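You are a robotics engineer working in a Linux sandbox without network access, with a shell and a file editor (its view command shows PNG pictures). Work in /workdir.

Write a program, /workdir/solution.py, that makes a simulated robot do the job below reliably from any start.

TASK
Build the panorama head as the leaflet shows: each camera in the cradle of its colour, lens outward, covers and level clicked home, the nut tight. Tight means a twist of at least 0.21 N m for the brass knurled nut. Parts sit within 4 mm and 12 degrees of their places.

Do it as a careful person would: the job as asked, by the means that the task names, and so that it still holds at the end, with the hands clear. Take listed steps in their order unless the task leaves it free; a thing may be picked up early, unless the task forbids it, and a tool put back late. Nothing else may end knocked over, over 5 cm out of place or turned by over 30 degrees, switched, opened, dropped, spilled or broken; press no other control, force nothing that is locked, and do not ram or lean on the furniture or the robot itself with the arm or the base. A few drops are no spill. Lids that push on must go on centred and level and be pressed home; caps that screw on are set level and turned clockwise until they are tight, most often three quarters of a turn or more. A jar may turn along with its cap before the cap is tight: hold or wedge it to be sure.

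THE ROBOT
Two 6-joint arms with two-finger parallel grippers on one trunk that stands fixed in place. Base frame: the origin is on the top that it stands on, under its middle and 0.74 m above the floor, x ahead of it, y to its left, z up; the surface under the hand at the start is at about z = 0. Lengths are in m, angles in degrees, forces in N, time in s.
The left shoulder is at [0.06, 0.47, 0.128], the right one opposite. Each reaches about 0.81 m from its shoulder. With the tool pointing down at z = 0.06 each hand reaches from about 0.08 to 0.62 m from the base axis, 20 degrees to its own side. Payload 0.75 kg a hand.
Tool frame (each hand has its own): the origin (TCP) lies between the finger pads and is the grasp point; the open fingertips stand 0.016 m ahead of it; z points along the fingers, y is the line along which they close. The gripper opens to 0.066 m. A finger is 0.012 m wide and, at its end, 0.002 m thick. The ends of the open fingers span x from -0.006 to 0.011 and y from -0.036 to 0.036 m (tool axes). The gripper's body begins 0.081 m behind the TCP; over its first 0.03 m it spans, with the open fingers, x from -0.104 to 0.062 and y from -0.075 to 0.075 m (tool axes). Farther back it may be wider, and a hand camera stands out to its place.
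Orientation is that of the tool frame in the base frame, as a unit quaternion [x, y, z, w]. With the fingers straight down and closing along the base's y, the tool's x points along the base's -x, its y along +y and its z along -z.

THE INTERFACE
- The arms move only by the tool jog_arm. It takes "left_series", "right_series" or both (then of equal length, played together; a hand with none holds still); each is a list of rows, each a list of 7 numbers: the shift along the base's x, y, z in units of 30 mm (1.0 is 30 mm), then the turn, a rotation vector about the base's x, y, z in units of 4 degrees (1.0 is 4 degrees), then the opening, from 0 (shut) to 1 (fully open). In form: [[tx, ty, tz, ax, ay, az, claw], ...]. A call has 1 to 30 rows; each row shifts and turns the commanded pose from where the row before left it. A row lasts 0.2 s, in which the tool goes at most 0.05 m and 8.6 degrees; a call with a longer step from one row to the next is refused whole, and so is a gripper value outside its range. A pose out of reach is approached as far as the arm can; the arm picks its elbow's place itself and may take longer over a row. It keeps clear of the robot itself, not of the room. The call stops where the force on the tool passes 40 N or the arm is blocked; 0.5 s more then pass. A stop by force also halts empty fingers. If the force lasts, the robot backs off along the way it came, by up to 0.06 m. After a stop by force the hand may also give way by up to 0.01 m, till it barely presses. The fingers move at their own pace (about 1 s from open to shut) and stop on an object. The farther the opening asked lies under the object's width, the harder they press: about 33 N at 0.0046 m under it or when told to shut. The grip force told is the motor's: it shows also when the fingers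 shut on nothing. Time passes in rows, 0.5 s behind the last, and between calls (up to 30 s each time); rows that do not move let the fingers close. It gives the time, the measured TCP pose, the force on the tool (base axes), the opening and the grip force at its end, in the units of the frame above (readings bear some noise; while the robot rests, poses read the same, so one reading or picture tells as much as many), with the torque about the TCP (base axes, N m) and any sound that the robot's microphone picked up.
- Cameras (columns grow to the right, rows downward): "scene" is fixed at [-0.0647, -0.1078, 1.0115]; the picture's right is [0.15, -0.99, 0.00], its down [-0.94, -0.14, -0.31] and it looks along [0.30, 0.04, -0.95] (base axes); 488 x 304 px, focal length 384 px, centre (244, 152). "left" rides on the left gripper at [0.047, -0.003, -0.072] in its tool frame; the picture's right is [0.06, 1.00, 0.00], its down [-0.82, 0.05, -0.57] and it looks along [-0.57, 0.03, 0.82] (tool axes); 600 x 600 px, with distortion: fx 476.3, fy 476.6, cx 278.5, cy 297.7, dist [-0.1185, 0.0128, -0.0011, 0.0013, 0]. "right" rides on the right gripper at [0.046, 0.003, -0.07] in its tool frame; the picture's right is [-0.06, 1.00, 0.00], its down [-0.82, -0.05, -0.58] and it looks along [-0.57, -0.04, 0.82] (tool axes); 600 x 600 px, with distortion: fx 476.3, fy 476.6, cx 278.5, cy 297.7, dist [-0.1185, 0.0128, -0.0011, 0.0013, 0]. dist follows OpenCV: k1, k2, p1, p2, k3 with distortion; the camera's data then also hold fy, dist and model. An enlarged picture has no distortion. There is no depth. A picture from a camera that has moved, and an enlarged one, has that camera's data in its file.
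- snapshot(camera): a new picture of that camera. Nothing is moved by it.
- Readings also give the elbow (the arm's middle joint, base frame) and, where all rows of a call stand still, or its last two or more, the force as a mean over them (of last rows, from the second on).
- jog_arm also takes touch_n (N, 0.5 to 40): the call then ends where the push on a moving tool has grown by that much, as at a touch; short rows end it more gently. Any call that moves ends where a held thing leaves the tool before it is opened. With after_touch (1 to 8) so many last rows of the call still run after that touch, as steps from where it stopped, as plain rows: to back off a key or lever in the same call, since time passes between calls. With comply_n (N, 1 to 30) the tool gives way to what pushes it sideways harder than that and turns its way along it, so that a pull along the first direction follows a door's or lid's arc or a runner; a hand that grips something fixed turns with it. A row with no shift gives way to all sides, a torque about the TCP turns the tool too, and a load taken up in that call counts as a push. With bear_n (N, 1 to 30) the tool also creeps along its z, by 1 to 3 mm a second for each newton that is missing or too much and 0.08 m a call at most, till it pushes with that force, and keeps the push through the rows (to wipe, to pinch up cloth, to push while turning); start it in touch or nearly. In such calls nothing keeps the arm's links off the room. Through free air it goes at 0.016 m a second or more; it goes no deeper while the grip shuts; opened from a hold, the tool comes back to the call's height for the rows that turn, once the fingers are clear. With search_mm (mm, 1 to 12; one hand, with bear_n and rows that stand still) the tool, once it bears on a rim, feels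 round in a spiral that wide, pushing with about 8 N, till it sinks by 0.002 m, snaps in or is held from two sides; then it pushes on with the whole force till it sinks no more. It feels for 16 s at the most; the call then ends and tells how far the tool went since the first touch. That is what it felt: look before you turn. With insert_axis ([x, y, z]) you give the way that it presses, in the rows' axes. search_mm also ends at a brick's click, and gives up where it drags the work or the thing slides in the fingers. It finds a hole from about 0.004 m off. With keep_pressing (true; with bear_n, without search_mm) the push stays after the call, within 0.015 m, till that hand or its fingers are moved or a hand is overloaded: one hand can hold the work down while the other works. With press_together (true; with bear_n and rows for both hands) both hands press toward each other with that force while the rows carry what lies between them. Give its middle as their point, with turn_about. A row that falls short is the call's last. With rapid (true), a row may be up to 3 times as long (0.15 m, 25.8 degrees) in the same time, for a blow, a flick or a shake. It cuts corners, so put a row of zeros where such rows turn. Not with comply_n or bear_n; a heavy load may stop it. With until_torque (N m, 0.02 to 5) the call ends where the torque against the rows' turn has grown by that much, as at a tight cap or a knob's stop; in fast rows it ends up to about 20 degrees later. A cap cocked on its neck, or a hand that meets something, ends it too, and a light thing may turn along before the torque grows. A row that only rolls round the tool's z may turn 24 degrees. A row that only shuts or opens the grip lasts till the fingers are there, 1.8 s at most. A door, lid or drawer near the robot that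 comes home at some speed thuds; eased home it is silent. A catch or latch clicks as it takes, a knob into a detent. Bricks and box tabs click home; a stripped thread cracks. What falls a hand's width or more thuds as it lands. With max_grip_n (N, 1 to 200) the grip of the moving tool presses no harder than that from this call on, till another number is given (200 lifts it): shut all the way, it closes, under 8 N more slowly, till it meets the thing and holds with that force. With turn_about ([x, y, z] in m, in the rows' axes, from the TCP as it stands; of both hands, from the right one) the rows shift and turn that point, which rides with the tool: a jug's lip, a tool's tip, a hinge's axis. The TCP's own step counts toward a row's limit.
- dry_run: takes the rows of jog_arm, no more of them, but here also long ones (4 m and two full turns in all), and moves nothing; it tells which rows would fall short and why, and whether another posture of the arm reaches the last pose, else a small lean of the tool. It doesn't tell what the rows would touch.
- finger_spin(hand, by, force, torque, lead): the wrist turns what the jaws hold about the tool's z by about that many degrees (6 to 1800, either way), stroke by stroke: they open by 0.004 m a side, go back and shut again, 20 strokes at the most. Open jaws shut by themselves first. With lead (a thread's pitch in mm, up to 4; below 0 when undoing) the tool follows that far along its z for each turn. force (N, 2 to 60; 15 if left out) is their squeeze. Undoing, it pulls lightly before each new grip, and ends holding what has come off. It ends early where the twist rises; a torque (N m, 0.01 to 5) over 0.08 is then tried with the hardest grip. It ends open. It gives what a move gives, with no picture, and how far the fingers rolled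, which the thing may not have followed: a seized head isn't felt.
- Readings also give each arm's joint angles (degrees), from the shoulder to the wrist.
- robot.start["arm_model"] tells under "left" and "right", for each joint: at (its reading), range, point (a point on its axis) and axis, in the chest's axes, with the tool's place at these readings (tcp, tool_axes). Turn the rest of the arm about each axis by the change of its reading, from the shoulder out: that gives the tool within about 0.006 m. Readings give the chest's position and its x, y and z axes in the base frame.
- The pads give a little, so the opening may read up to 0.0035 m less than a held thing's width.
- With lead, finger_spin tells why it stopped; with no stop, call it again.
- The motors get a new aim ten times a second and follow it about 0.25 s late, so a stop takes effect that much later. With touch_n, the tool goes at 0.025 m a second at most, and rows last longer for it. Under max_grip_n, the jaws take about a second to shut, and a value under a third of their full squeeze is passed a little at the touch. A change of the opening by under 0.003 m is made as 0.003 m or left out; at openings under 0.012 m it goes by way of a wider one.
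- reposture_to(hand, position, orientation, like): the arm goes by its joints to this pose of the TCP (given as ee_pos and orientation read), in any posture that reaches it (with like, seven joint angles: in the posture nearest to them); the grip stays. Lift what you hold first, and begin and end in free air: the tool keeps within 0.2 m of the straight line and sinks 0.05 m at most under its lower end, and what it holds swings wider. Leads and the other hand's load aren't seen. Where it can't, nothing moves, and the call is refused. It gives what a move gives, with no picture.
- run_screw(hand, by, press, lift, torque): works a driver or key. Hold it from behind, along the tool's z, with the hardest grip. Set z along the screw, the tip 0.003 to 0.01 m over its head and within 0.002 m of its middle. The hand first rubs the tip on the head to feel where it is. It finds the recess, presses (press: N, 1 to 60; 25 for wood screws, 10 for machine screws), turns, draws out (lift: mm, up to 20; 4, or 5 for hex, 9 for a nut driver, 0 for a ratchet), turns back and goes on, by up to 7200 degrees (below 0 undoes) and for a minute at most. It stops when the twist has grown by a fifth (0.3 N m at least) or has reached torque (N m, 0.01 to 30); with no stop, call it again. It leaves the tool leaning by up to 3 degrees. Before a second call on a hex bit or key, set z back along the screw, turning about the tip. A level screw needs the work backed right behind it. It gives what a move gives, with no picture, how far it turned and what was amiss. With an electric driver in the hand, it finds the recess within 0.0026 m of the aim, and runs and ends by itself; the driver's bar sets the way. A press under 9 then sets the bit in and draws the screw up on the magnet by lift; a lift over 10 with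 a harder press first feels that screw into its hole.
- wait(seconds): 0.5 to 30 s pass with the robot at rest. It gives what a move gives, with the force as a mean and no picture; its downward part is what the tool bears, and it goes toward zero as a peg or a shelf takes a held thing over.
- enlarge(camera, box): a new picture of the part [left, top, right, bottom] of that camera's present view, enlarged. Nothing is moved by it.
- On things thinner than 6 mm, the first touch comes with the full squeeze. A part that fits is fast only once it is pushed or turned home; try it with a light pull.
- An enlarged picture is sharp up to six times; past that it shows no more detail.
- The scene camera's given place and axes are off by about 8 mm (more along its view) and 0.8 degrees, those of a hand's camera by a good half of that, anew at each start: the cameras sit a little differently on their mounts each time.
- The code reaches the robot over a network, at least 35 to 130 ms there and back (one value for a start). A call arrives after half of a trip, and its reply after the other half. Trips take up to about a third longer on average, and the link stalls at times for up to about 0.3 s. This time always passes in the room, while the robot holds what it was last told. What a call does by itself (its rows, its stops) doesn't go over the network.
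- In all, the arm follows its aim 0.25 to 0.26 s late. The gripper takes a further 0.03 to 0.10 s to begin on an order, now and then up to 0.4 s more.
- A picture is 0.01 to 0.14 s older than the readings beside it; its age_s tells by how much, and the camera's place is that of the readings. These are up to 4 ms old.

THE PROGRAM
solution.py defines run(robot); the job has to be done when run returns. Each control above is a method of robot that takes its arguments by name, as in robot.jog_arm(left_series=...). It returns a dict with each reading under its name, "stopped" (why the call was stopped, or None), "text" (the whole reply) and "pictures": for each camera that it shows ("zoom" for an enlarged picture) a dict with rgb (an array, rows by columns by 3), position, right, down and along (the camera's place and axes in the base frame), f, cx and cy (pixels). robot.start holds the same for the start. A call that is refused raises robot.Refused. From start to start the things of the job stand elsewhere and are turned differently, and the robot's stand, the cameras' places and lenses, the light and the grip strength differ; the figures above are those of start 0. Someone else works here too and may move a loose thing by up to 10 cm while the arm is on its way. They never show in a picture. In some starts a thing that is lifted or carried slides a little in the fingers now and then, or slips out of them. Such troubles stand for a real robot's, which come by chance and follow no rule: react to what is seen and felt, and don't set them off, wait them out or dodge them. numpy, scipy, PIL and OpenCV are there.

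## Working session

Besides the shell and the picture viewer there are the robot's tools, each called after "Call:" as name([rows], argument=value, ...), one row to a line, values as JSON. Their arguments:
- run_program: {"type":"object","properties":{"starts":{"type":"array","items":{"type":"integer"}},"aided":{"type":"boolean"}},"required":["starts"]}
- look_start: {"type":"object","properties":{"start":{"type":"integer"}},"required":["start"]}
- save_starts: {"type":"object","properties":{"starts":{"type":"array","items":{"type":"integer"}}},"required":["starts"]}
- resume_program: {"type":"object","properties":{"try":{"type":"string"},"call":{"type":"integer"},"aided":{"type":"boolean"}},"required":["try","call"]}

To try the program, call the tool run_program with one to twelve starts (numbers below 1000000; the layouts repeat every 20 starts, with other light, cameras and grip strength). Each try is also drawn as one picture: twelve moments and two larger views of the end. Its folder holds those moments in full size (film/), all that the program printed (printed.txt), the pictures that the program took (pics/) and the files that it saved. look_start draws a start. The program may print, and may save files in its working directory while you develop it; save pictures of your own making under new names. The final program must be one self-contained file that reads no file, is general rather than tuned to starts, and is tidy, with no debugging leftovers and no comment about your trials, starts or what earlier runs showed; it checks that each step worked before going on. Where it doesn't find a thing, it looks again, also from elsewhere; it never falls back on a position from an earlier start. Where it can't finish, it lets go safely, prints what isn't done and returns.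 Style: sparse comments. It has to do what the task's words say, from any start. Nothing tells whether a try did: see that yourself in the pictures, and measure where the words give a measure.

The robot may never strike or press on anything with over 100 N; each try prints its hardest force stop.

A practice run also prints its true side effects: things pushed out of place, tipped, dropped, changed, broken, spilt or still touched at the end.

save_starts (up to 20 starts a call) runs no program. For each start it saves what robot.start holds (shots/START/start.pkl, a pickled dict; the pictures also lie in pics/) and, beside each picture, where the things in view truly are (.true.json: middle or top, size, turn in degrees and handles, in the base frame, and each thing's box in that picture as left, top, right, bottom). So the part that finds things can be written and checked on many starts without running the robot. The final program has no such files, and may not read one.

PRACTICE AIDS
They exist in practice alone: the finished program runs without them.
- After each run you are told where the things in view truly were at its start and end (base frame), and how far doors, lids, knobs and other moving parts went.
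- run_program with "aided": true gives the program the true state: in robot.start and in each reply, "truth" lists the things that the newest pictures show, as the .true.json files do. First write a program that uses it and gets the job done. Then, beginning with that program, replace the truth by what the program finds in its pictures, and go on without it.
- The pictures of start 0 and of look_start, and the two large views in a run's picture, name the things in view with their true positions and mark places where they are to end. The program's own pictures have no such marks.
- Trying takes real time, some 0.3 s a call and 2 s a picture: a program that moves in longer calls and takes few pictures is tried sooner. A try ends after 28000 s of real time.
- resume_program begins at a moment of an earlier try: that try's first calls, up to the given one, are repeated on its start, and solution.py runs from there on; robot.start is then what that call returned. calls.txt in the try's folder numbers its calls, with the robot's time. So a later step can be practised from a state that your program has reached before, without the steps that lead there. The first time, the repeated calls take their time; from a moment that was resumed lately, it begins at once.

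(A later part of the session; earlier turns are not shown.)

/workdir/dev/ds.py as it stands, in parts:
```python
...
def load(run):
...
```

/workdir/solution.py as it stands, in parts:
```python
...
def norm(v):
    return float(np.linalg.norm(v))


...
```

View /workdir/pics/a.png

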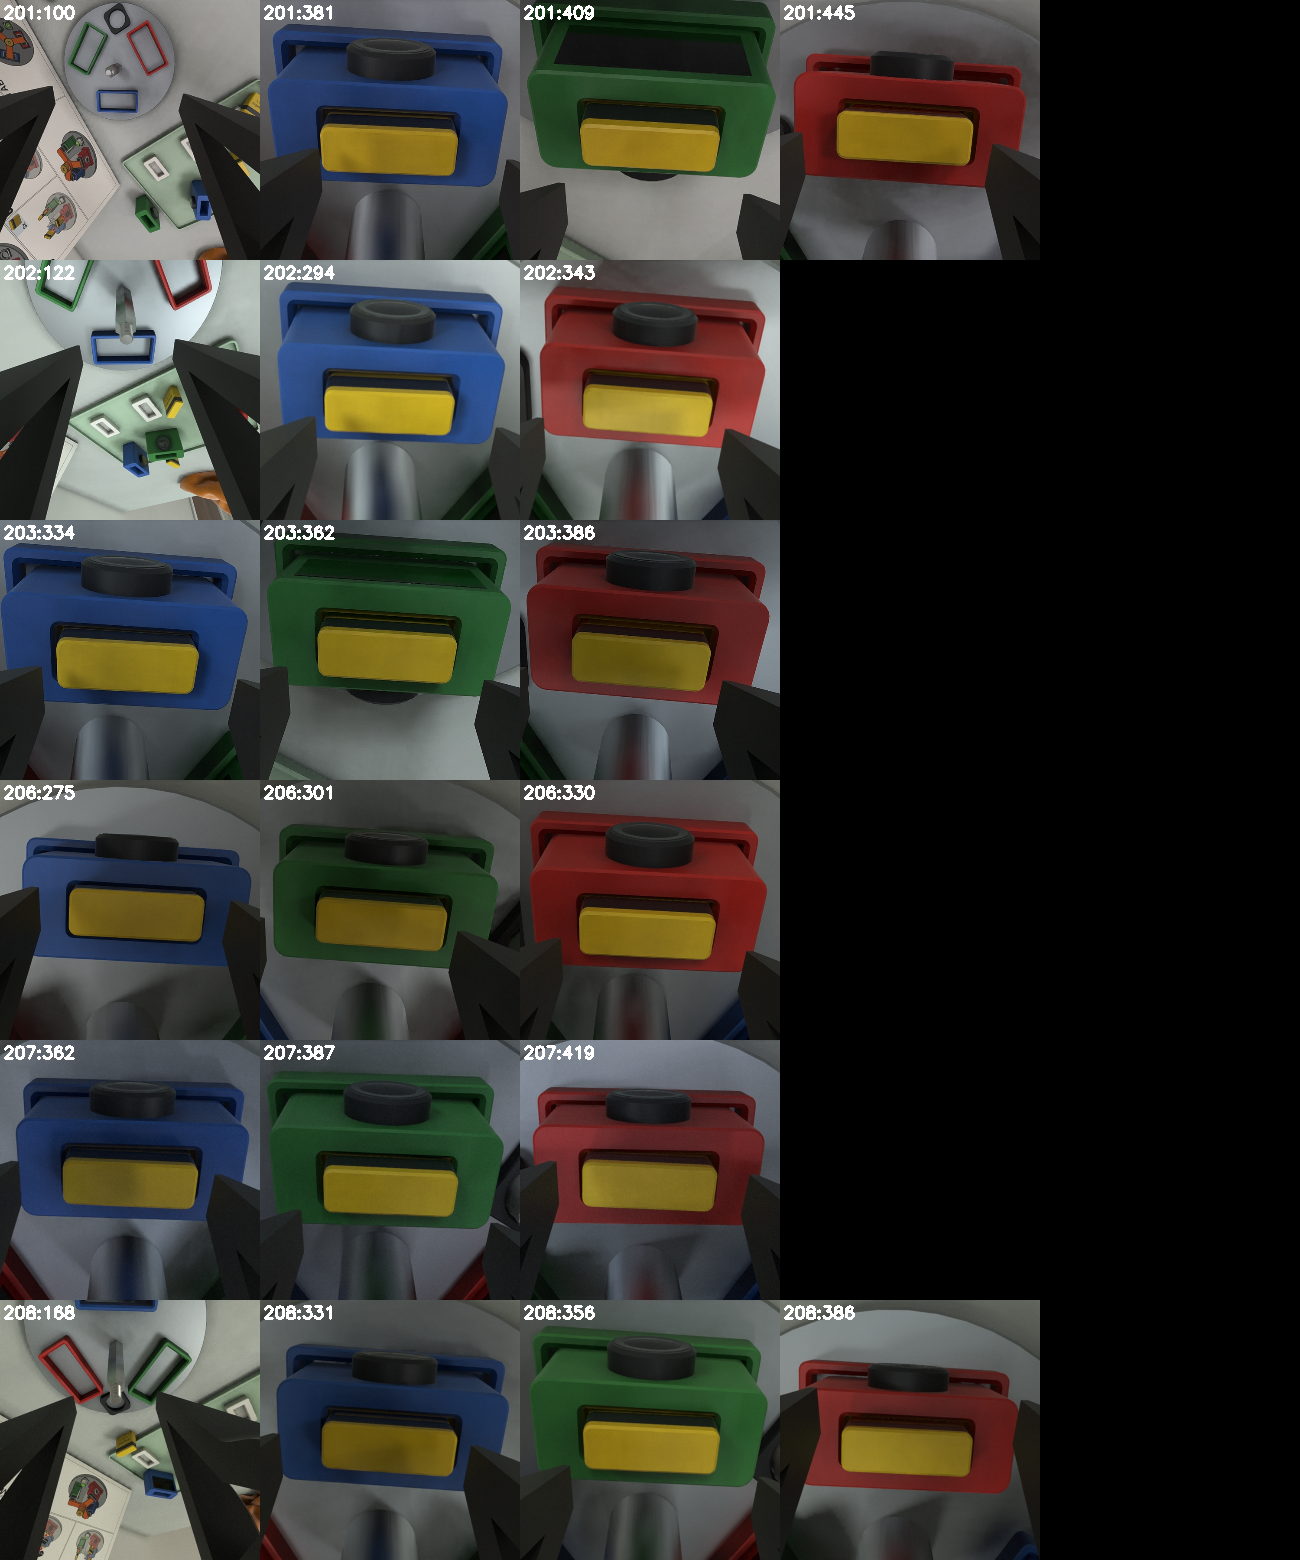

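Call:
run_program(starts=[210,211,212,213,214,215,216,217,218,219], aided=false)

```text
start 210: the program ran to its end; ended at 1030 s after 589 calls; force stops 0; side effects: none; picture: runs/040_start210/film.png
truly, at the start (base frame, m): round steel head middle [0.29, -0.001, 0.052], turned 89.0 degrees; red mini camera middle [0.241, 0.3, 0.026], turned -58.0 degrees; yellow power cell middle [0.365, 0.183, 0.021], turned 179.0 degrees; green mini camera middle [0.347, 0.325, 0.026], turned -166.0 degrees; yellow power cell middle [0.209, 0.191, 0.021], turned 81.0 degrees; yellow power cell middle [0.318, 0.268, 0.021], turned 36.0 degrees; silver spacer tube middle [0.269, -0.181, 0.033], turned 21.0 degrees; orange three-armed clamp middle [0.384, -0.235, 0.013], turned -90.0 degrees; black cell cover middle [0.226, -0.169, 0.011], turned -90.0 degrees; black cell cover middle [0.159, -0.274, 0.007], turned 75.0 degrees; black cell cover middle [0.226, -0.301, 0.011], turned -90.0 degrees; brass knurled nut middle [0.298, -0.279, 0.012], turned 93.0 degrees; white bubble level middle [0.288, -0.235, 0.015], turned -90.0 degrees; green camera tray middle [0.327, 0.247, 0.007], turned -92.0 degrees; green clamp parts tray middle [0.318, -0.235, 0.005], turned -90.0 degrees; panorama head leaflet middle [0.598, 0.036, 0.133], turned -90.0 degrees
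truly, at the end (base frame, m): round steel head middle [0.29, -0.001, 0.052], turned 89.0 degrees; red mini camera middle [0.345, -0.003, 0.036], turned 89.0 degrees; yellow power cell middle [0.267, 0.044, 0.05], turned -151.0 degrees; green mini camera middle [0.265, 0.047, 0.036], turned -151.0 degrees; blue mini camera middle [0.263, -0.048, 0.036], turned -31.0 degrees; yellow power cell middle [0.264, -0.046, 0.05], turned 149.0 degrees; silver spacer tube middle [0.291, -0.002, 0.043], turned 58.0 degrees; orange three-armed clamp middle [0.284, -0.012, 0.081], turned -31.0 degrees; black cell cover middle [0.264, -0.045, 0.065], turned -30.0 degrees; black cell cover middle [0.342, -0.003, 0.065], turned 89.0 degrees; black cell cover middle [0.266, 0.044, 0.065], turned -151.0 degrees; brass knurled nut middle [0.29, -0.001, 0.098], turned -46.0 degrees; white bubble level middle [0.324, 0.055, 0.025], turned -76.0 degrees; towel middle [0.301, 0.515, 0.029], its own corners [[0.396, 0.472, 0.005], [0.363, 0.564, 0.001], [0.217, 0.523, 0.001], [0.258, 0.459, 0.001]], 29% lying open; teal t-shirt middle [0.307, -0.556, 0.032], its own corners (two of the hem, then the upper outer ends) [[0.293, -0.471, 0.002], [0.311, -0.548, 0.001], [0.209, -0.604, 0.001], [0.381, -0.499, 0.001]], the middle of its top edge [0.279, -0.646, 0.002], 21% lying open; green clamp parts tray middle [0.318, -0.235, 0.005], turned -90.0 degrees
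Setback with the blue camera's cover: it does not go in
Setback with the blue camera's cover: it does not go in
The panorama head is built.

start 211: the program ran to its end; ended at 1165 s after 633 calls; force stops 0; side effects: none; picture: runs/040_start211/film.png
truly, at the start (base frame, m): round steel head middle [0.409, 0.033, 0.052], turned -89.0 degrees; red mini camera middle [0.344, 0.234, 0.026], turned 102.0 degrees; green mini camera middle [0.381, 0.316, 0.026], turned -162.0 degrees; yellow power cell middle [0.483, 0.28, 0.021], turned -17.0 degrees; blue mini camera middle [0.486, 0.356, 0.026], turned 44.0 degrees; yellow power cell middle [0.273, 0.24, 0.021], turned -134.0 degrees; silver spacer tube middle [0.442, -0.272, 0.033], turned 103.0 degrees; orange three-armed clamp middle [0.434, -0.185, 0.013], turned -90.0 degrees; black cell cover middle [0.308, -0.311, 0.007], turned -178.0 degrees; black cell cover middle [0.165, -0.233, 0.007], turned -90.0 degrees; black cell cover middle [0.116, -0.164, 0.007], turned -97.0 degrees; brass knurled nut middle [0.327, -0.179, 0.012], turned -156.0 degrees; white bubble level middle [0.329, -0.112, 0.015], turned 119.0 degrees; green clamp parts tray middle [0.368, -0.185, 0.005], turned -90.0 degrees; green camera tray middle [0.384, 0.29, 0.007], turned -92.0 degrees; panorama head leaflet middle [0.651, 0.044, 0.133], turned -90.0 degrees
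truly, at the end (base frame, m): round steel head middle [0.359, 0.017, 0.052], turned -80.0 degrees; red mini camera middle [0.304, 0.007, 0.036], turned -80.0 degrees; green mini camera middle [0.394, -0.027, 0.036], turned 40.0 degrees; yellow power cell middle [0.307, 0.007, 0.05], turned 100.0 degrees; blue mini camera middle [0.377, 0.068, 0.036], turned 160.0 degrees; silver spacer tube middle [0.359, 0.017, 0.043], turned 147.0 degrees; orange three-armed clamp middle [0.347, 0.014, 0.081], turned -81.0 degrees; black cell cover middle [0.307, 0.008, 0.065], turned -80.0 degrees; black cell cover middle [0.392, -0.024, 0.065], turned 38.0 degrees; black cell cover middle [0.376, 0.065, 0.065], turned -21.0 degrees; brass knurled nut middle [0.359, 0.017, 0.098], turned -53.0 degrees; white bubble level middle [0.336, -0.045, 0.025], turned 136.0 degrees; teal t-shirt middle [0.358, -0.506, 0.032], its own corners (two of the hem, then the upper outer ends) [[0.343, -0.42, 0.002], [0.361, -0.498, 0.001], [0.259, -0.554, 0.001], [0.431, -0.449, 0.001]], the middle of its top edge [0.33, -0.596, 0.002], 21% lying open; towel middle [0.351, 0.565, 0.029], its own corners [[0.446, 0.522, 0.005], [0.412, 0.615, 0.001], [0.267, 0.573, 0.001], [0.308, 0.509, 0.001]], 29% lying open; green camera tray middle [0.384, 0.29, 0.007], turned -92.0 degrees; green clamp parts tray middle [0.368, -0.185, 0.005], turned -90.0 degrees
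Setback with the blue camera's cover: it is no longer where it was
Setback with the nut: the right arm was stopped: stopped in row 26 (right hand): the held thing left the tool; the commanded pose is now the measured one
The panorama head is built.

start 212: the program ran to its end; ended at 1065 s after 582 calls; force stops 0; side effects: none; picture: runs/040_start212/film.png
truly, at the start (base frame, m): round steel head middle [0.327, -0.046, 0.052], turned -159.0 degrees; red mini camera middle [0.311, 0.236, 0.026], turned 93.0 degrees; yellow power cell middle [0.333, 0.172, 0.021], turned -165.0 degrees; green mini camera middle [0.393, 0.221, 0.026], turned 134.0 degrees; yellow power cell middle [0.335, 0.141, 0.021], turned -172.0 degrees; blue mini camera middle [0.449, 0.258, 0.026], turned -83.0 degrees; yellow power cell middle [0.269, 0.151, 0.021], turned -170.0 degrees; silver spacer tube middle [0.368, -0.231, 0.033], turned 70.0 degrees; orange three-armed clamp middle [0.455, -0.287, 0.013], turned -91.0 degrees; black cell cover middle [0.297, -0.22, 0.011], turned -91.0 degrees; black cell cover middle [0.21, -0.296, 0.007], turned -140.0 degrees; black cell cover middle [0.29, -0.284, 0.011], turned 108.0 degrees; brass knurled nut middle [0.407, -0.377, 0.012], turned -65.0 degrees; white bubble level middle [0.359, -0.286, 0.015], turned -91.0 degrees; green camera tray middle [0.373, 0.207, 0.007], turned -83.0 degrees; green clamp parts tray middle [0.389, -0.286, 0.005], turned -91.0 degrees
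truly, at the end (base frame, m): round steel head middle [0.327, -0.047, 0.052], turned -160.0 degrees; red mini camera middle [0.308, 0.005, 0.036], turned -160.0 degrees; yellow power cell middle [0.309, 0.002, 0.05], turned -160.0 degrees; green mini camera middle [0.293, -0.089, 0.036], turned -40.0 degrees; yellow power cell middle [0.294, -0.086, 0.05], turned 140.0 degrees; blue mini camera middle [0.381, -0.057, 0.036], turned 80.0 degrees; yellow power cell middle [0.378, -0.057, 0.05], turned 80.0 degrees; silver spacer tube middle [0.327, -0.048, 0.043], turned 69.0 degrees; orange three-armed clamp middle [0.32, -0.056, 0.081], turned -40.0 degrees; black cell cover middle [0.295, -0.086, 0.065], turned -40.0 degrees; black cell cover middle [0.309, 0.002, 0.065], turned -160.0 degrees; black cell cover middle [0.378, -0.056, 0.065], turned 80.0 degrees; brass knurled nut middle [0.327, -0.047, 0.098], turned -135.0 degrees; white bubble level middle [0.262, -0.036, 0.025], turned -82.0 degrees; towel middle [0.351, 0.465, 0.029], its own corners [[0.446, 0.422, 0.005], [0.413, 0.514, 0.001], [0.267, 0.473, 0.001], [0.308, 0.409, 0.001]], 29% lying open; teal t-shirt middle [0.357, -0.606, 0.032], its own corners (two of the hem, then the upper outer ends) [[0.343, -0.521, 0.002], [0.361, -0.598, 0.001], [0.259, -0.654, 0.001], [0.431, -0.549, 0.001]], the middle of its top edge [0.329, -0.696, 0.002], 21% lying open
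Setback with the blue camera's cell: the left arm was stopped: stopped in row 4 (left hand): the held thing left the tool; the commanded pose is now the measured one
The panorama head is built.

start 213: the program ran to its end; ended at 1152 s after 623 calls; force stops 0; side effects: none; picture: runs/040_start213/film.png
truly, at the start (base frame, m): round steel head middle [0.367, -0.028, 0.052], turned -94.0 degrees; red mini camera middle [0.208, 0.224, 0.026], turned -136.0 degrees; yellow power cell middle [0.282, 0.279, 0.021], turned -81.0 degrees; green mini camera middle [0.315, 0.19, 0.026], turned -36.0 degrees; yellow power cell middle [0.464, 0.201, 0.017], turned -87.0 degrees; blue mini camera middle [0.39, 0.238, 0.026], turned -91.0 degrees; yellow power cell middle [0.39, 0.138, 0.023], turned -91.0 degrees; silver spacer tube middle [0.288, -0.219, 0.033], turned -90.0 degrees; orange three-armed clamp middle [0.384, -0.285, 0.013], turned -90.0 degrees; black cell cover middle [0.244, -0.205, 0.011], turned -96.0 degrees; black cell cover middle [0.135, -0.298, 0.007], turned 30.0 degrees; black cell cover middle [0.021, -0.291, 0.007], turned -53.0 degrees; brass knurled nut middle [0.288, -0.351, 0.012], turned -90.0 degrees; white bubble level middle [0.288, -0.285, 0.015], turned -90.0 degrees; green camera tray middle [0.308, 0.198, 0.007], turned -91.0 degrees; green clamp parts tray middle [0.318, -0.285, 0.005], turned -90.0 degrees
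truly, at the end (base frame, m): round steel head middle [0.367, -0.028, 0.052], turned -94.0 degrees; red mini camera middle [0.312, -0.024, 0.036], turned -94.0 degrees; green mini camera middle [0.392, -0.077, 0.036], turned 25.0 degrees; yellow power cell middle [0.315, -0.025, 0.05], turned 86.0 degrees; blue mini camera middle [0.398, 0.017, 0.036], turned 147.0 degrees; yellow power cell middle [0.396, 0.014, 0.05], turned -33.0 degrees; silver spacer tube middle [0.367, -0.028, 0.043], turned -81.0 degrees; orange three-armed clamp middle [0.355, -0.027, 0.081], turned -94.0 degrees; black cell cover middle [0.39, -0.075, 0.065], turned -154.0 degrees; black cell cover middle [0.397, 0.015, 0.065], turned 147.0 degrees; black cell cover middle [0.315, -0.025, 0.065], turned 87.0 degrees; brass knurled nut middle [0.367, -0.028, 0.098], turned 38.0 degrees; white bubble level middle [0.33, -0.083, 0.025], turned -121.0 degrees; green clamp parts tray middle [0.318, -0.285, 0.005], turned -90.0 degrees; teal t-shirt middle [0.307, -0.606, 0.032], its own corners (two of the hem, then the upper outer ends) [[0.293, -0.521, 0.002], [0.311, -0.598, 0.001], [0.209, -0.654, 0.001], [0.381, -0.549, 0.001]], the middle of its top edge [0.279, -0.696, 0.002], 21% lying open; green camera tray middle [0.308, 0.198, 0.007], turned -91.0 degrees
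Setback with the red camera's cover: its seat is out of reach as it is held
The panorama head is built.

start 214: the program ran to its end; ended at 1127 s after 576 calls; force stops 0; side effects: none; picture: runs/040_start214/film.png
truly, at the start (base frame, m): round steel head middle [0.368, -0.05, 0.052], turned -90.0 degrees; red mini camera middle [0.251, 0.258, 0.026], turned -124.0 degrees; yellow power cell middle [0.273, 0.174, 0.021], turned -154.0 degrees; green mini camera middle [0.371, 0.212, 0.026], turned 74.0 degrees; yellow power cell middle [0.388, 0.291, 0.021], turned 10.0 degrees; blue mini camera middle [0.462, 0.205, 0.026], turned 80.0 degrees; yellow power cell middle [0.329, 0.155, 0.021], turned 14.0 degrees; silver spacer tube middle [0.276, -0.225, 0.033], turned -62.0 degrees; orange three-armed clamp middle [0.434, -0.285, 0.013], turned -90.0 degrees; black cell cover middle [0.347, -0.278, 0.011], turned -64.0 degrees; black cell cover middle [0.259, -0.29, 0.011], turned 58.0 degrees; black cell cover middle [0.137, -0.285, 0.007], turned 149.0 degrees; brass knurled nut middle [0.338, -0.351, 0.012], turned -90.0 degrees; green camera tray middle [0.358, 0.2, 0.007], turned -89.0 degrees; green clamp parts tray middle [0.368, -0.285, 0.005], turned -90.0 degrees; panorama head leaflet middle [0.626, -0.119, 0.133], turned -89.0 degrees
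truly, at the end (base frame, m): round steel head middle [0.368, -0.05, 0.052], turned -90.0 degrees; red mini camera middle [0.313, -0.05, 0.036], turned -90.0 degrees; yellow power cell middle [0.394, -0.095, 0.05], turned 30.0 degrees; green mini camera middle [0.395, -0.098, 0.036], turned 30.0 degrees; yellow power cell middle [0.316, -0.05, 0.05], turned -90.0 degrees; blue mini camera middle [0.396, -0.003, 0.036], turned 150.0 degrees; yellow power cell middle [0.394, -0.006, 0.05], turned 151.0 degrees; silver spacer tube middle [0.369, -0.049, 0.043], turned 66.0 degrees; orange three-armed clamp middle [0.356, -0.05, 0.081], turned -90.0 degrees; black cell cover middle [0.394, -0.006, 0.065], turned -30.0 degrees; black cell cover middle [0.316, -0.05, 0.065], turned 90.0 degrees; black cell cover middle [0.393, -0.095, 0.065], turned -150.0 degrees; brass knurled nut middle [0.368, -0.05, 0.098], turned -125.0 degrees; white bubble level middle [0.335, -0.107, 0.025], turned 39.0 degrees; towel middle [0.351, 0.465, 0.029], its own corners [[0.446, 0.422, 0.005], [0.413, 0.514, 0.001], [0.267, 0.473, 0.001], [0.308, 0.409, 0.001]], 29% lying open; green clamp parts tray middle [0.368, -0.285, 0.005], turned -90.0 degrees
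The panorama head is built.

start 215: the program ran to its end; ended at 1161 s after 644 calls; force stops 0; side effects: none; picture: runs/040_start215/film.png
truly, at the start (base frame, m): round steel head middle [0.318, 0.05, 0.052], turned -90.0 degrees; red mini camera middle [0.219, 0.302, 0.026], turned 136.0 degrees; yellow power cell middle [0.287, 0.265, 0.021], turned 60.0 degrees; green mini camera middle [0.319, 0.327, 0.026], turned -90.0 degrees; yellow power cell middle [0.437, 0.167, 0.017], turned 148.0 degrees; blue mini camera middle [0.42, 0.292, 0.026], turned 174.0 degrees; yellow power cell middle [0.378, 0.201, 0.021], turned 106.0 degrees; silver spacer tube middle [0.313, -0.122, 0.033], turned -94.0 degrees; orange three-armed clamp middle [0.404, -0.194, 0.013], turned -94.0 degrees; black cell cover middle [0.251, -0.118, 0.011], turned -94.0 degrees; black cell cover middle [0.13, -0.19, 0.007], turned -17.0 degrees; black cell cover middle [0.152, -0.252, 0.007], turned -4.0 degrees; brass knurled nut middle [0.304, -0.254, 0.012], turned -94.0 degrees; white bubble level middle [0.319, -0.172, 0.015], turned -69.0 degrees; green clamp parts tray middle [0.338, -0.19, 0.005], turned -94.0 degrees; green camera tray middle [0.318, 0.285, 0.007], turned -90.0 degrees
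truly, at the end (base frame, m): round steel head middle [0.318, 0.05, 0.052], turned -90.0 degrees; red mini camera middle [0.262, 0.051, 0.036], turned -90.0 degrees; yellow power cell middle [0.343, 0.095, 0.05], turned -31.0 degrees; green mini camera middle [0.345, 0.002, 0.036], turned 30.0 degrees; yellow power cell middle [0.265, 0.051, 0.05], turned -89.0 degrees; blue mini camera middle [0.345, 0.098, 0.036], turned 150.0 degrees; yellow power cell middle [0.343, 0.004, 0.05], turned 30.0 degrees; silver spacer tube middle [0.317, 0.05, 0.043], turned -94.0 degrees; orange three-armed clamp middle [0.324, 0.06, 0.081], turned 150.0 degrees; black cell cover middle [0.343, 0.095, 0.065], turned -30.0 degrees; black cell cover middle [0.343, 0.005, 0.065], turned 28.0 degrees; black cell cover middle [0.265, 0.051, 0.065], turned 89.0 degrees; brass knurled nut middle [0.318, 0.05, 0.098], turned 92.0 degrees; white bubble level middle [0.285, -0.007, 0.025], turned -55.0 degrees; teal t-shirt middle [0.307, -0.506, 0.032], its own corners (two of the hem, then the upper outer ends) [[0.293, -0.421, 0.002], [0.311, -0.498, 0.001], [0.209, -0.554, 0.001], [0.381, -0.449, 0.001]], the middle of its top edge [0.279, -0.596, 0.002], 21% lying open; towel middle [0.301, 0.565, 0.029], its own corners [[0.396, 0.522, 0.005], [0.363, 0.614, 0.001], [0.217, 0.573, 0.001], [0.258, 0.509, 0.001]], 29% lying open
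Setback with the red camera's cover: it does not go in
Setback with the red camera's cover: it cannot be fitted as it is held
Setback with the red camera's cover: it cannot be fitted as it is held
The panorama head is built.

start 216: the program ran to its end; ended at 1148 s after 608 calls; force stops 0; side effects: none; picture: runs/040_start216/film.png
truly, at the start (base frame, m): round steel head middle [0.281, -0.039, 0.052], turned 178.0 degrees; red mini camera middle [0.239, 0.246, 0.026], turned -98.0 degrees; yellow power cell middle [0.252, 0.149, 0.021], turned 101.0 degrees; green mini camera middle [0.323, 0.252, 0.026], turned 44.0 degrees; yellow power cell middle [0.31, 0.182, 0.021], turned 9.0 degrees; blue mini camera middle [0.392, 0.188, 0.026], turned 91.0 degrees; yellow power cell middle [0.351, 0.142, 0.021], turned 172.0 degrees; silver spacer tube middle [0.288, -0.219, 0.033], turned -90.0 degrees; orange three-armed clamp middle [0.384, -0.285, 0.013], turned -90.0 degrees; black cell cover middle [0.239, -0.223, 0.011], turned 120.0 degrees; black cell cover middle [0.133, -0.252, 0.007], turned 79.0 degrees; black cell cover middle [0.161, -0.337, 0.007], turned -85.0 degrees; brass knurled nut middle [0.28, -0.311, 0.012], turned -91.0 degrees; white bubble level middle [0.356, -0.37, 0.015], turned 173.0 degrees; green camera tray middle [0.311, 0.193, 0.007], turned -98.0 degrees; green clamp parts tray middle [0.318, -0.285, 0.005], turned -90.0 degrees
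truly, at the end (base frame, m): round steel head middle [0.281, -0.039, 0.052], turned 178.0 degrees; red mini camera middle [0.282, 0.016, 0.036], turned 179.0 degrees; green mini camera middle [0.233, -0.064, 0.036], turned -61.0 degrees; yellow power cell middle [0.325, -0.067, 0.05], turned -121.0 degrees; blue mini camera middle [0.328, -0.069, 0.036], turned 58.0 degrees; yellow power cell middle [0.236, -0.062, 0.05], turned -61.0 degrees; silver spacer tube middle [0.28, -0.039, 0.043], turned -78.0 degrees; orange three-armed clamp middle [0.271, -0.044, 0.081], turned -61.0 degrees; black cell cover middle [0.325, -0.067, 0.065], turned 59.0 degrees; black cell cover middle [0.235, -0.063, 0.065], turned 118.0 degrees; black cell cover middle [0.282, 0.013, 0.065], turned 178.0 degrees; brass knurled nut middle [0.281, -0.039, 0.098], turned 121.0 degrees; white bubble level middle [0.225, -0.004, 0.025], turned -80.0 degrees; towel middle [0.301, 0.465, 0.029], its own corners [[0.396, 0.422, 0.005], [0.363, 0.514, 0.001], [0.217, 0.473, 0.001], [0.258, 0.409, 0.001]], 29% lying open; green clamp parts tray middle [0.318, -0.285, 0.005], turned -90.0 degrees; teal t-shirt middle [0.307, -0.606, 0.032], its own corners (two of the hem, then the upper outer ends) [[0.293, -0.521, 0.002], [0.311, -0.598, 0.001], [0.209, -0.654, 0.001], [0.381, -0.549, 0.001]], the middle of its top edge [0.279, -0.696, 0.002], 21% lying open
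Setback with the red camera's cover: its seat is out of reach as it is held
Setback with the red camera's cover: it does not go in
Setback with the red camera's cover: it cannot be fitted as it is held
The panorama head is built.

start 217: the program ran to its end; ended at 1009 s after 534 calls; force stops 0; side effects: none; picture: runs/040_start217/film.png
truly, at the start (base frame, m): round steel head middle [0.344, -0.009, 0.052], turned 173.0 degrees; red mini camera middle [0.287, 0.263, 0.026], turned -102.0 degrees; yellow power cell middle [0.258, 0.187, 0.021], turned 114.0 degrees; green mini camera middle [0.382, 0.297, 0.026], turned 114.0 degrees; yellow power cell middle [0.372, 0.177, 0.023], turned -90.0 degrees; blue mini camera middle [0.446, 0.26, 0.026], turned -70.0 degrees; yellow power cell middle [0.421, 0.352, 0.017], turned -5.0 degrees; silver spacer tube middle [0.333, -0.309, 0.033], turned 106.0 degrees; orange three-armed clamp middle [0.434, -0.235, 0.013], turned -90.0 degrees; black cell cover middle [0.313, -0.189, 0.011], turned 105.0 degrees; black cell cover middle [0.149, -0.21, 0.007], turned 64.0 degrees; black cell cover middle [0.15, -0.322, 0.007], turned 57.0 degrees; brass knurled nut middle [0.449, -0.351, 0.01], turned -135.0 degrees; white bubble level middle [0.484, -0.151, 0.015], turned -16.0 degrees; green camera tray middle [0.368, 0.235, 0.007], turned -90.0 degrees; green clamp parts tray middle [0.368, -0.235, 0.005], turned -90.0 degrees
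truly, at the end (base frame, m): round steel head middle [0.344, -0.009, 0.052], turned 173.0 degrees; red mini camera middle [0.351, 0.045, 0.036], turned 173.0 degrees; yellow power cell middle [0.351, 0.042, 0.05], turned -7.0 degrees; green mini camera middle [0.294, -0.031, 0.036], turned -67.0 degrees; yellow power cell middle [0.386, -0.041, 0.05], turned 53.0 degrees; blue mini camera middle [0.388, -0.043, 0.036], turned 53.0 degrees; yellow power cell middle [0.296, -0.031, 0.05], turned 113.0 degrees; silver spacer tube middle [0.345, -0.008, 0.043], turned 146.0 degrees; orange three-armed clamp middle [0.333, -0.014, 0.081], turned -67.0 degrees; black cell cover middle [0.296, -0.03, 0.065], turned 113.0 degrees; black cell cover middle [0.386, -0.041, 0.065], turned 53.0 degrees; black cell cover middle [0.351, 0.042, 0.065], turned 173.0 degrees; brass knurled nut middle [0.344, -0.009, 0.098], turned -23.0 degrees; white bubble level middle [0.291, 0.031, 0.025], turned 68.0 degrees; towel middle [0.351, 0.515, 0.029], its own corners [[0.446, 0.472, 0.005], [0.413, 0.565, 0.001], [0.267, 0.523, 0.001], [0.308, 0.459, 0.001]], 29% lying open; teal t-shirt middle [0.358, -0.556, 0.032], its own corners (two of the hem, then the upper outer ends) [[0.343, -0.47, 0.002], [0.361, -0.548, 0.001], [0.259, -0.604, 0.001], [0.431, -0.499, 0.001]], the middle of its top edge [0.33, -0.646, 0.002], 21% lying open
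Setback with the level: it is no longer where it was
The panorama head is built.

start 218: the program ran to its end; ended at 1081 s after 606 calls; force stops 0; side effects: none; picture: runs/040_start218/film.png
truly, at the start (base frame, m): round steel head middle [0.368, 0.0, 0.052], turned -90.0 degrees; red mini camera middle [0.27, 0.293, 0.026], turned -118.0 degrees; yellow power cell middle [0.305, 0.217, 0.021], turned -10.0 degrees; green mini camera middle [0.45, 0.287, 0.026], turned -82.0 degrees; yellow power cell middle [0.421, 0.202, 0.021], turned 20.0 degrees; blue mini camera middle [0.537, 0.132, 0.022], turned 88.0 degrees; yellow power cell middle [0.251, 0.174, 0.021], turned -137.0 degrees; silver spacer tube middle [0.338, -0.169, 0.033], turned -90.0 degrees; orange three-armed clamp middle [0.434, -0.235, 0.013], turned -90.0 degrees; black cell cover middle [0.324, -0.244, 0.011], turned 35.0 degrees; black cell cover middle [0.263, -0.308, 0.011], turned -173.0 degrees; black cell cover middle [0.21, -0.246, 0.007], turned -116.0 degrees; brass knurled nut middle [0.448, -0.118, 0.01], turned 71.0 degrees; white bubble level middle [0.408, -0.321, 0.015], turned 147.0 degrees; green camera tray middle [0.368, 0.235, 0.007], turned -90.0 degrees; green clamp parts tray middle [0.368, -0.235, 0.005], turned -90.0 degrees
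truly, at the end (base frame, m): round steel head middle [0.325, 0.008, 0.052], turned -96.0 degrees; red mini camera middle [0.271, 0.013, 0.036], turned -96.0 degrees; yellow power cell middle [0.347, -0.039, 0.05], turned 23.0 degrees; green mini camera middle [0.348, -0.042, 0.036], turned 24.0 degrees; yellow power cell middle [0.274, 0.013, 0.05], turned 84.0 degrees; blue mini camera middle [0.358, 0.052, 0.036], turned 144.0 degrees; yellow power cell middle [0.356, 0.049, 0.05], turned 144.0 degrees; silver spacer tube middle [0.327, 0.008, 0.043], turned -75.0 degrees; orange three-armed clamp middle [0.331, -0.002, 0.081], turned 24.0 degrees; black cell cover middle [0.347, -0.04, 0.065], turned 24.0 degrees; black cell cover middle [0.274, 0.012, 0.065], turned -96.0 degrees; black cell cover middle [0.356, 0.05, 0.065], turned -36.0 degrees; brass knurled nut middle [0.325, 0.008, 0.098], turned -170.0 degrees; white bubble level middle [0.287, -0.045, 0.025], turned -142.0 degrees; towel middle [0.351, 0.515, 0.029], its own corners [[0.446, 0.472, 0.005], [0.413, 0.564, 0.001], [0.267, 0.523, 0.001], [0.308, 0.459, 0.001]], 29% lying open; teal t-shirt middle [0.357, -0.556, 0.032], its own corners (two of the hem, then the upper outer ends) [[0.343, -0.471, 0.002], [0.361, -0.548, 0.001], [0.259, -0.604, 0.001], [0.431, -0.499, 0.001]], the middle of its top edge [0.329, -0.646, 0.002], 21% lying open
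Setback with the blue camera's cover: it is no longer where it was
The panorama head is built.

start 219: the program ran to its end; ended at 1006 s after 549 calls; force stops 0; side effects: none; picture: runs/040_start219/film.png
truly, at the start (base frame, m): round steel head middle [0.368, 0.05, 0.052], turned -90.0 degrees; red mini camera middle [0.269, 0.311, 0.026], turned -75.0 degrees; yellow power cell middle [0.229, 0.293, 0.021], turned 120.0 degrees; green mini camera middle [0.338, 0.325, 0.026], turned 67.0 degrees; yellow power cell middle [0.41, 0.368, 0.021], turned 17.0 degrees; blue mini camera middle [0.429, 0.314, 0.026], turned 68.0 degrees; yellow power cell middle [0.256, 0.222, 0.021], turned 67.0 degrees; silver spacer tube middle [0.517, -0.153, 0.029], turned -164.0 degrees; orange three-armed clamp middle [0.434, -0.185, 0.013], turned -90.0 degrees; black cell cover middle [0.517, -0.213, 0.007], turned -96.0 degrees; black cell cover middle [0.252, -0.139, 0.011], turned -76.0 degrees; black cell cover middle [0.212, -0.298, 0.007], turned 3.0 degrees; brass knurled nut middle [0.352, -0.302, 0.01], turned 40.0 degrees; white bubble level middle [0.414, -0.272, 0.015], turned 94.0 degrees; green clamp parts tray middle [0.368, -0.185, 0.005], turned -90.0 degrees; green camera tray middle [0.356, 0.29, 0.007], turned -75.0 degrees
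truly, at the end (base frame, m): round steel head middle [0.366, 0.05, 0.052], turned -91.0 degrees; red mini camera middle [0.311, 0.05, 0.036], turned -91.0 degrees; yellow power cell middle [0.315, 0.05, 0.05], turned 89.0 degrees; green mini camera middle [0.392, 0.002, 0.036], turned 29.0 degrees; yellow power cell middle [0.39, 0.005, 0.05], turned 29.0 degrees; blue mini camera middle [0.395, 0.098, 0.036], turned 149.0 degrees; yellow power cell middle [0.393, 0.096, 0.05], turned -31.0 degrees; silver spacer tube middle [0.366, 0.05, 0.043], turned -141.0 degrees; orange three-armed clamp middle [0.354, 0.05, 0.081], turned -91.0 degrees; black cell cover middle [0.393, 0.095, 0.065], turned -31.0 degrees; black cell cover middle [0.314, 0.05, 0.065], turned 89.0 degrees; black cell cover middle [0.39, 0.005, 0.065], turned -151.0 degrees; brass knurled nut middle [0.366, 0.05, 0.098], turned 166.0 degrees; white bubble level middle [0.332, -0.006, 0.025], turned 147.0 degrees; teal t-shirt middle [0.358, -0.506, 0.032], its own corners (two of the hem, then the upper outer ends) [[0.343, -0.42, 0.002], [0.361, -0.498, 0.001], [0.259, -0.554, 0.001], [0.431, -0.449, 0.001]], the middle of its top edge [0.33, -0.596, 0.002], 21% lying open; towel middle [0.351, 0.565, 0.029], its own corners [[0.446, 0.522, 0.005], [0.412, 0.615, 0.001], [0.267, 0.573, 0.001], [0.308, 0.509, 0.001]], 29% lying open
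The panorama head is built.
```

```bash
cd /workdir; cmp solution.py runs/040_start219/solution.py && echo same; python - <<'E'
import glob,cv2,json,numpy as np
num=lambda p:int(p.split('/')[-1].split('_')[0])
tiles=[]
for s in range(210,220):
    f=sorted(glob.glob(f'runs/040_start{s}/film/*.png'))[-1]; im=cv2.resize(cv2.imread(f),(488,304))
    z=sorted(glob.glob(f'runs/040_start{s}/pics/*zoom*.png'),key=num)[-1]; zi=cv2.resize(cv2.imread(z),(304,304))
    t=np.hstack([im,zi]); cv2.putText(t,str(s),(5,22),0,0.8,(0,255,255),2); tiles.append(t)
cv2.imwrite('pics/a.png',np.vstack([np.hstack(tiles[i:i+2]) for i in range(0,10,2)]))
heads={210:(.29,0),211:(.359,.017),213:(.367,-.028),216:(.281,-.039)}
rows=[]
for s in heads:
    P=sorted(glob.glob(f'runs/040_start{s}/pics/*zoom*.png'),key=num); info=[]
    for p in P[26:]:
        j=json.load(open(p[:-4]+'.json')); pos=np.array(j['position']); al=np.array(j['along'])
        hit=pos+al*(0.06-pos[2])/al[2]; h=cv2.cvtColor(cv2.imread(p),cv2.COLOR_BGR2HSV)
        info.append((p,np.linalg.norm(hit[:2]-heads[s]),((h[...,0]>20)&(h[...,0]<33)&(h[...,1]>150)&(h[...,2]>70)).mean()))
    ends=[k for k,(p,d,y) in enumerate(info[:-1]) if d<0.1 and y>0.02 and info[k+1][1]>0.09]
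    t=[cv2.putText(cv2.resize(cv2.imread(info[k][0]),(240,240)),f"{s}:{num(info[k][0])}",(3,18),0,.55,(255,255,255),2) for k in ends[:4]]
    t+=[np.zeros((240,240,3),np.uint8)]*(4-len(t)); rows.append(np.hstack(t))
cv2.imwrite('pics/b.png',np.vstack(rows))
E
```

```text
same
```

View /workdir/pics/a.png

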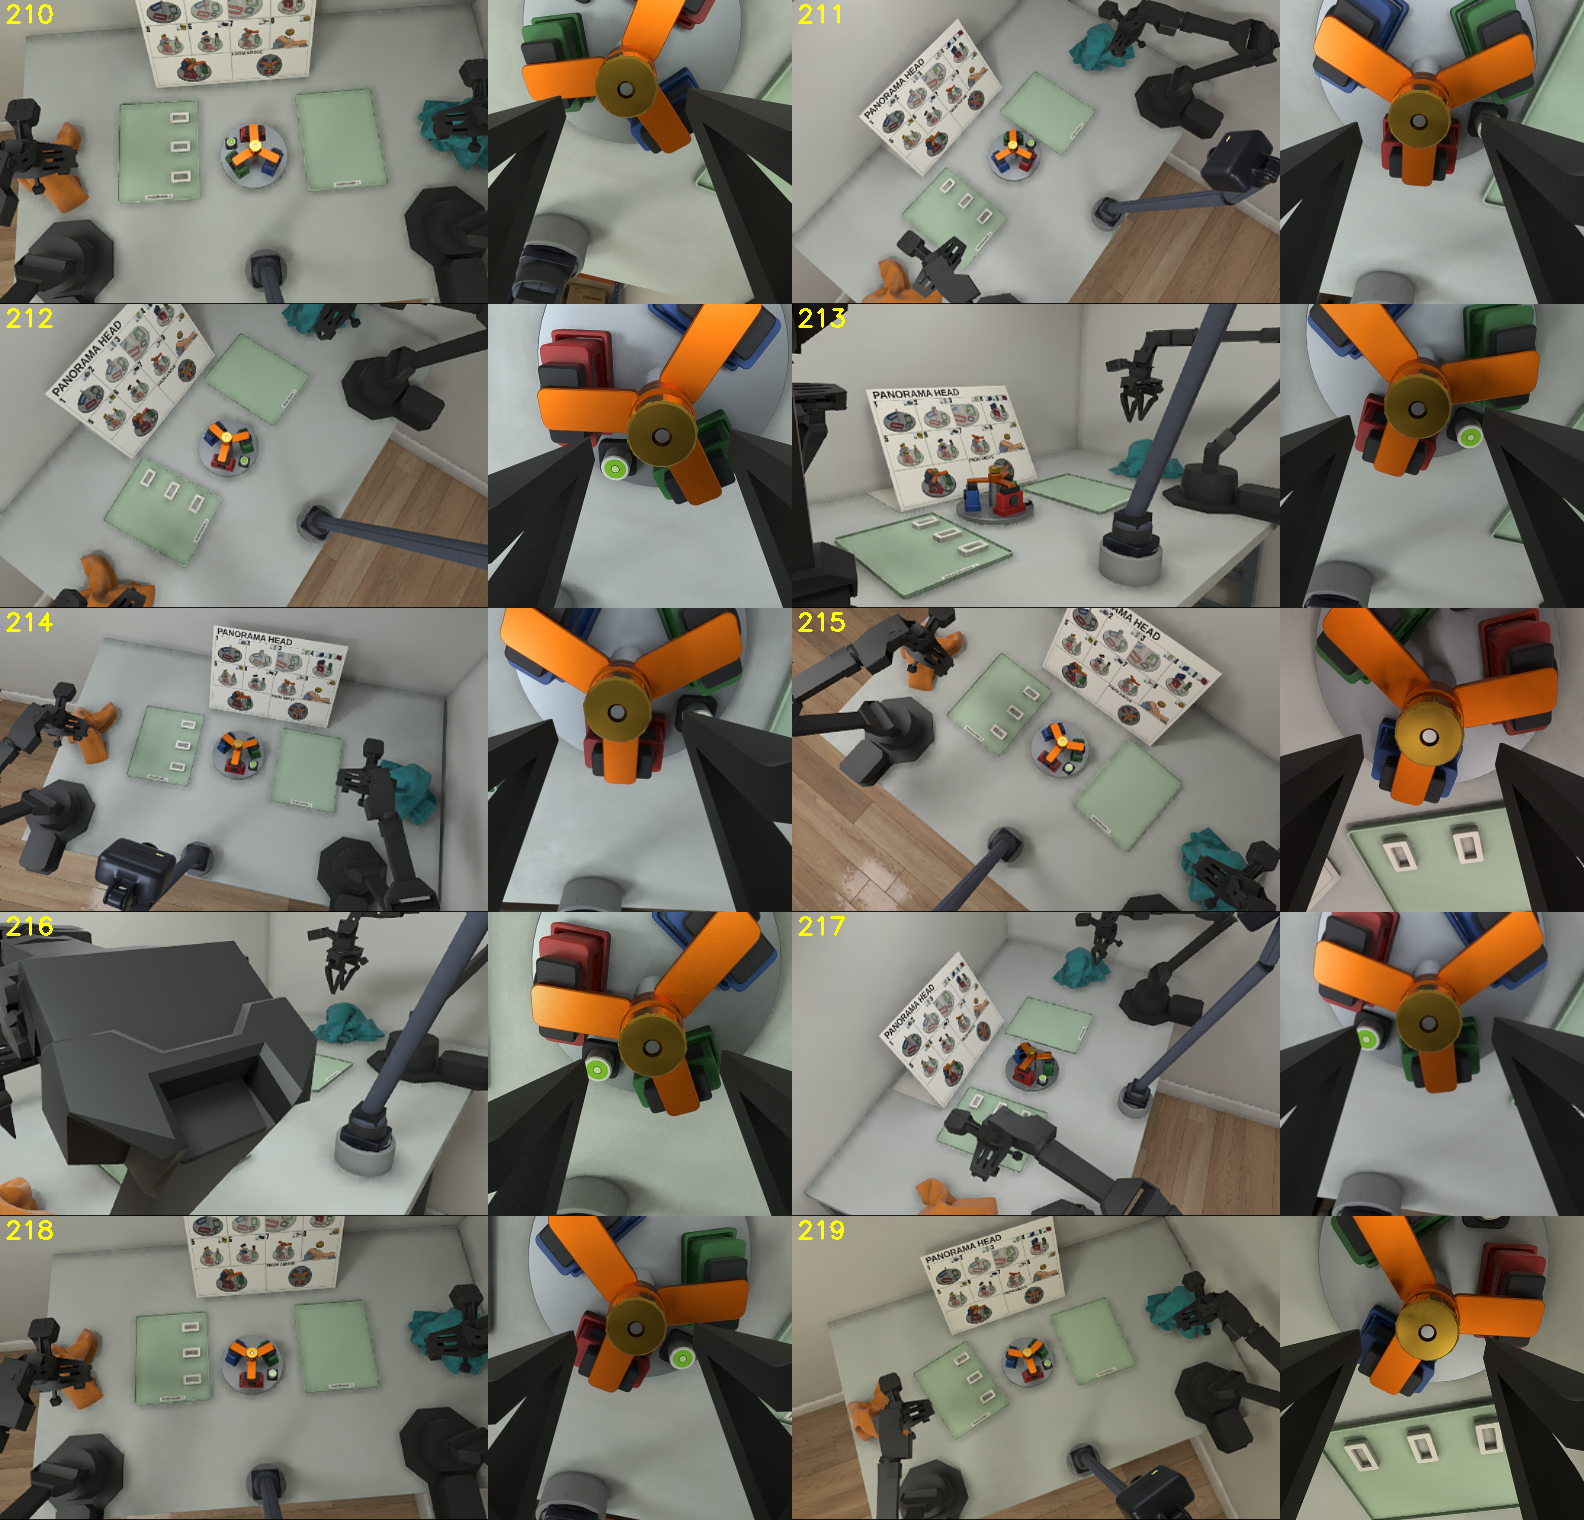

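View /workdir/pics/b.png

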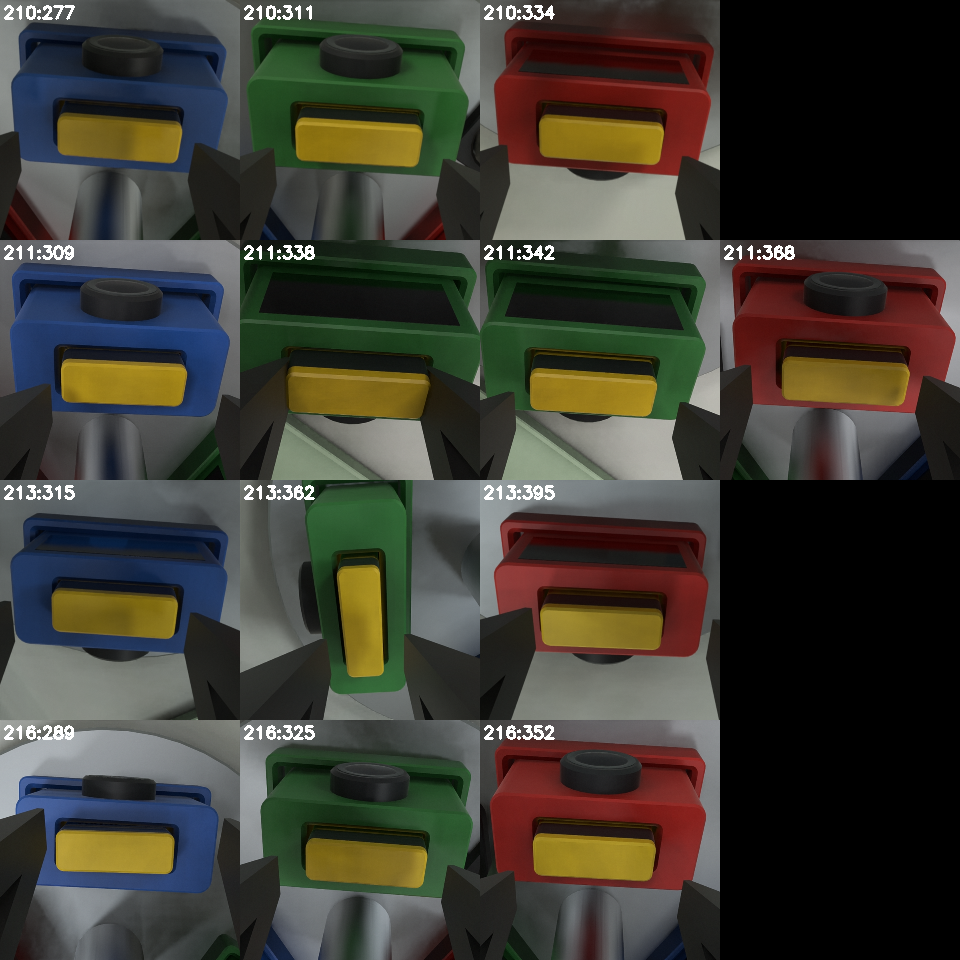

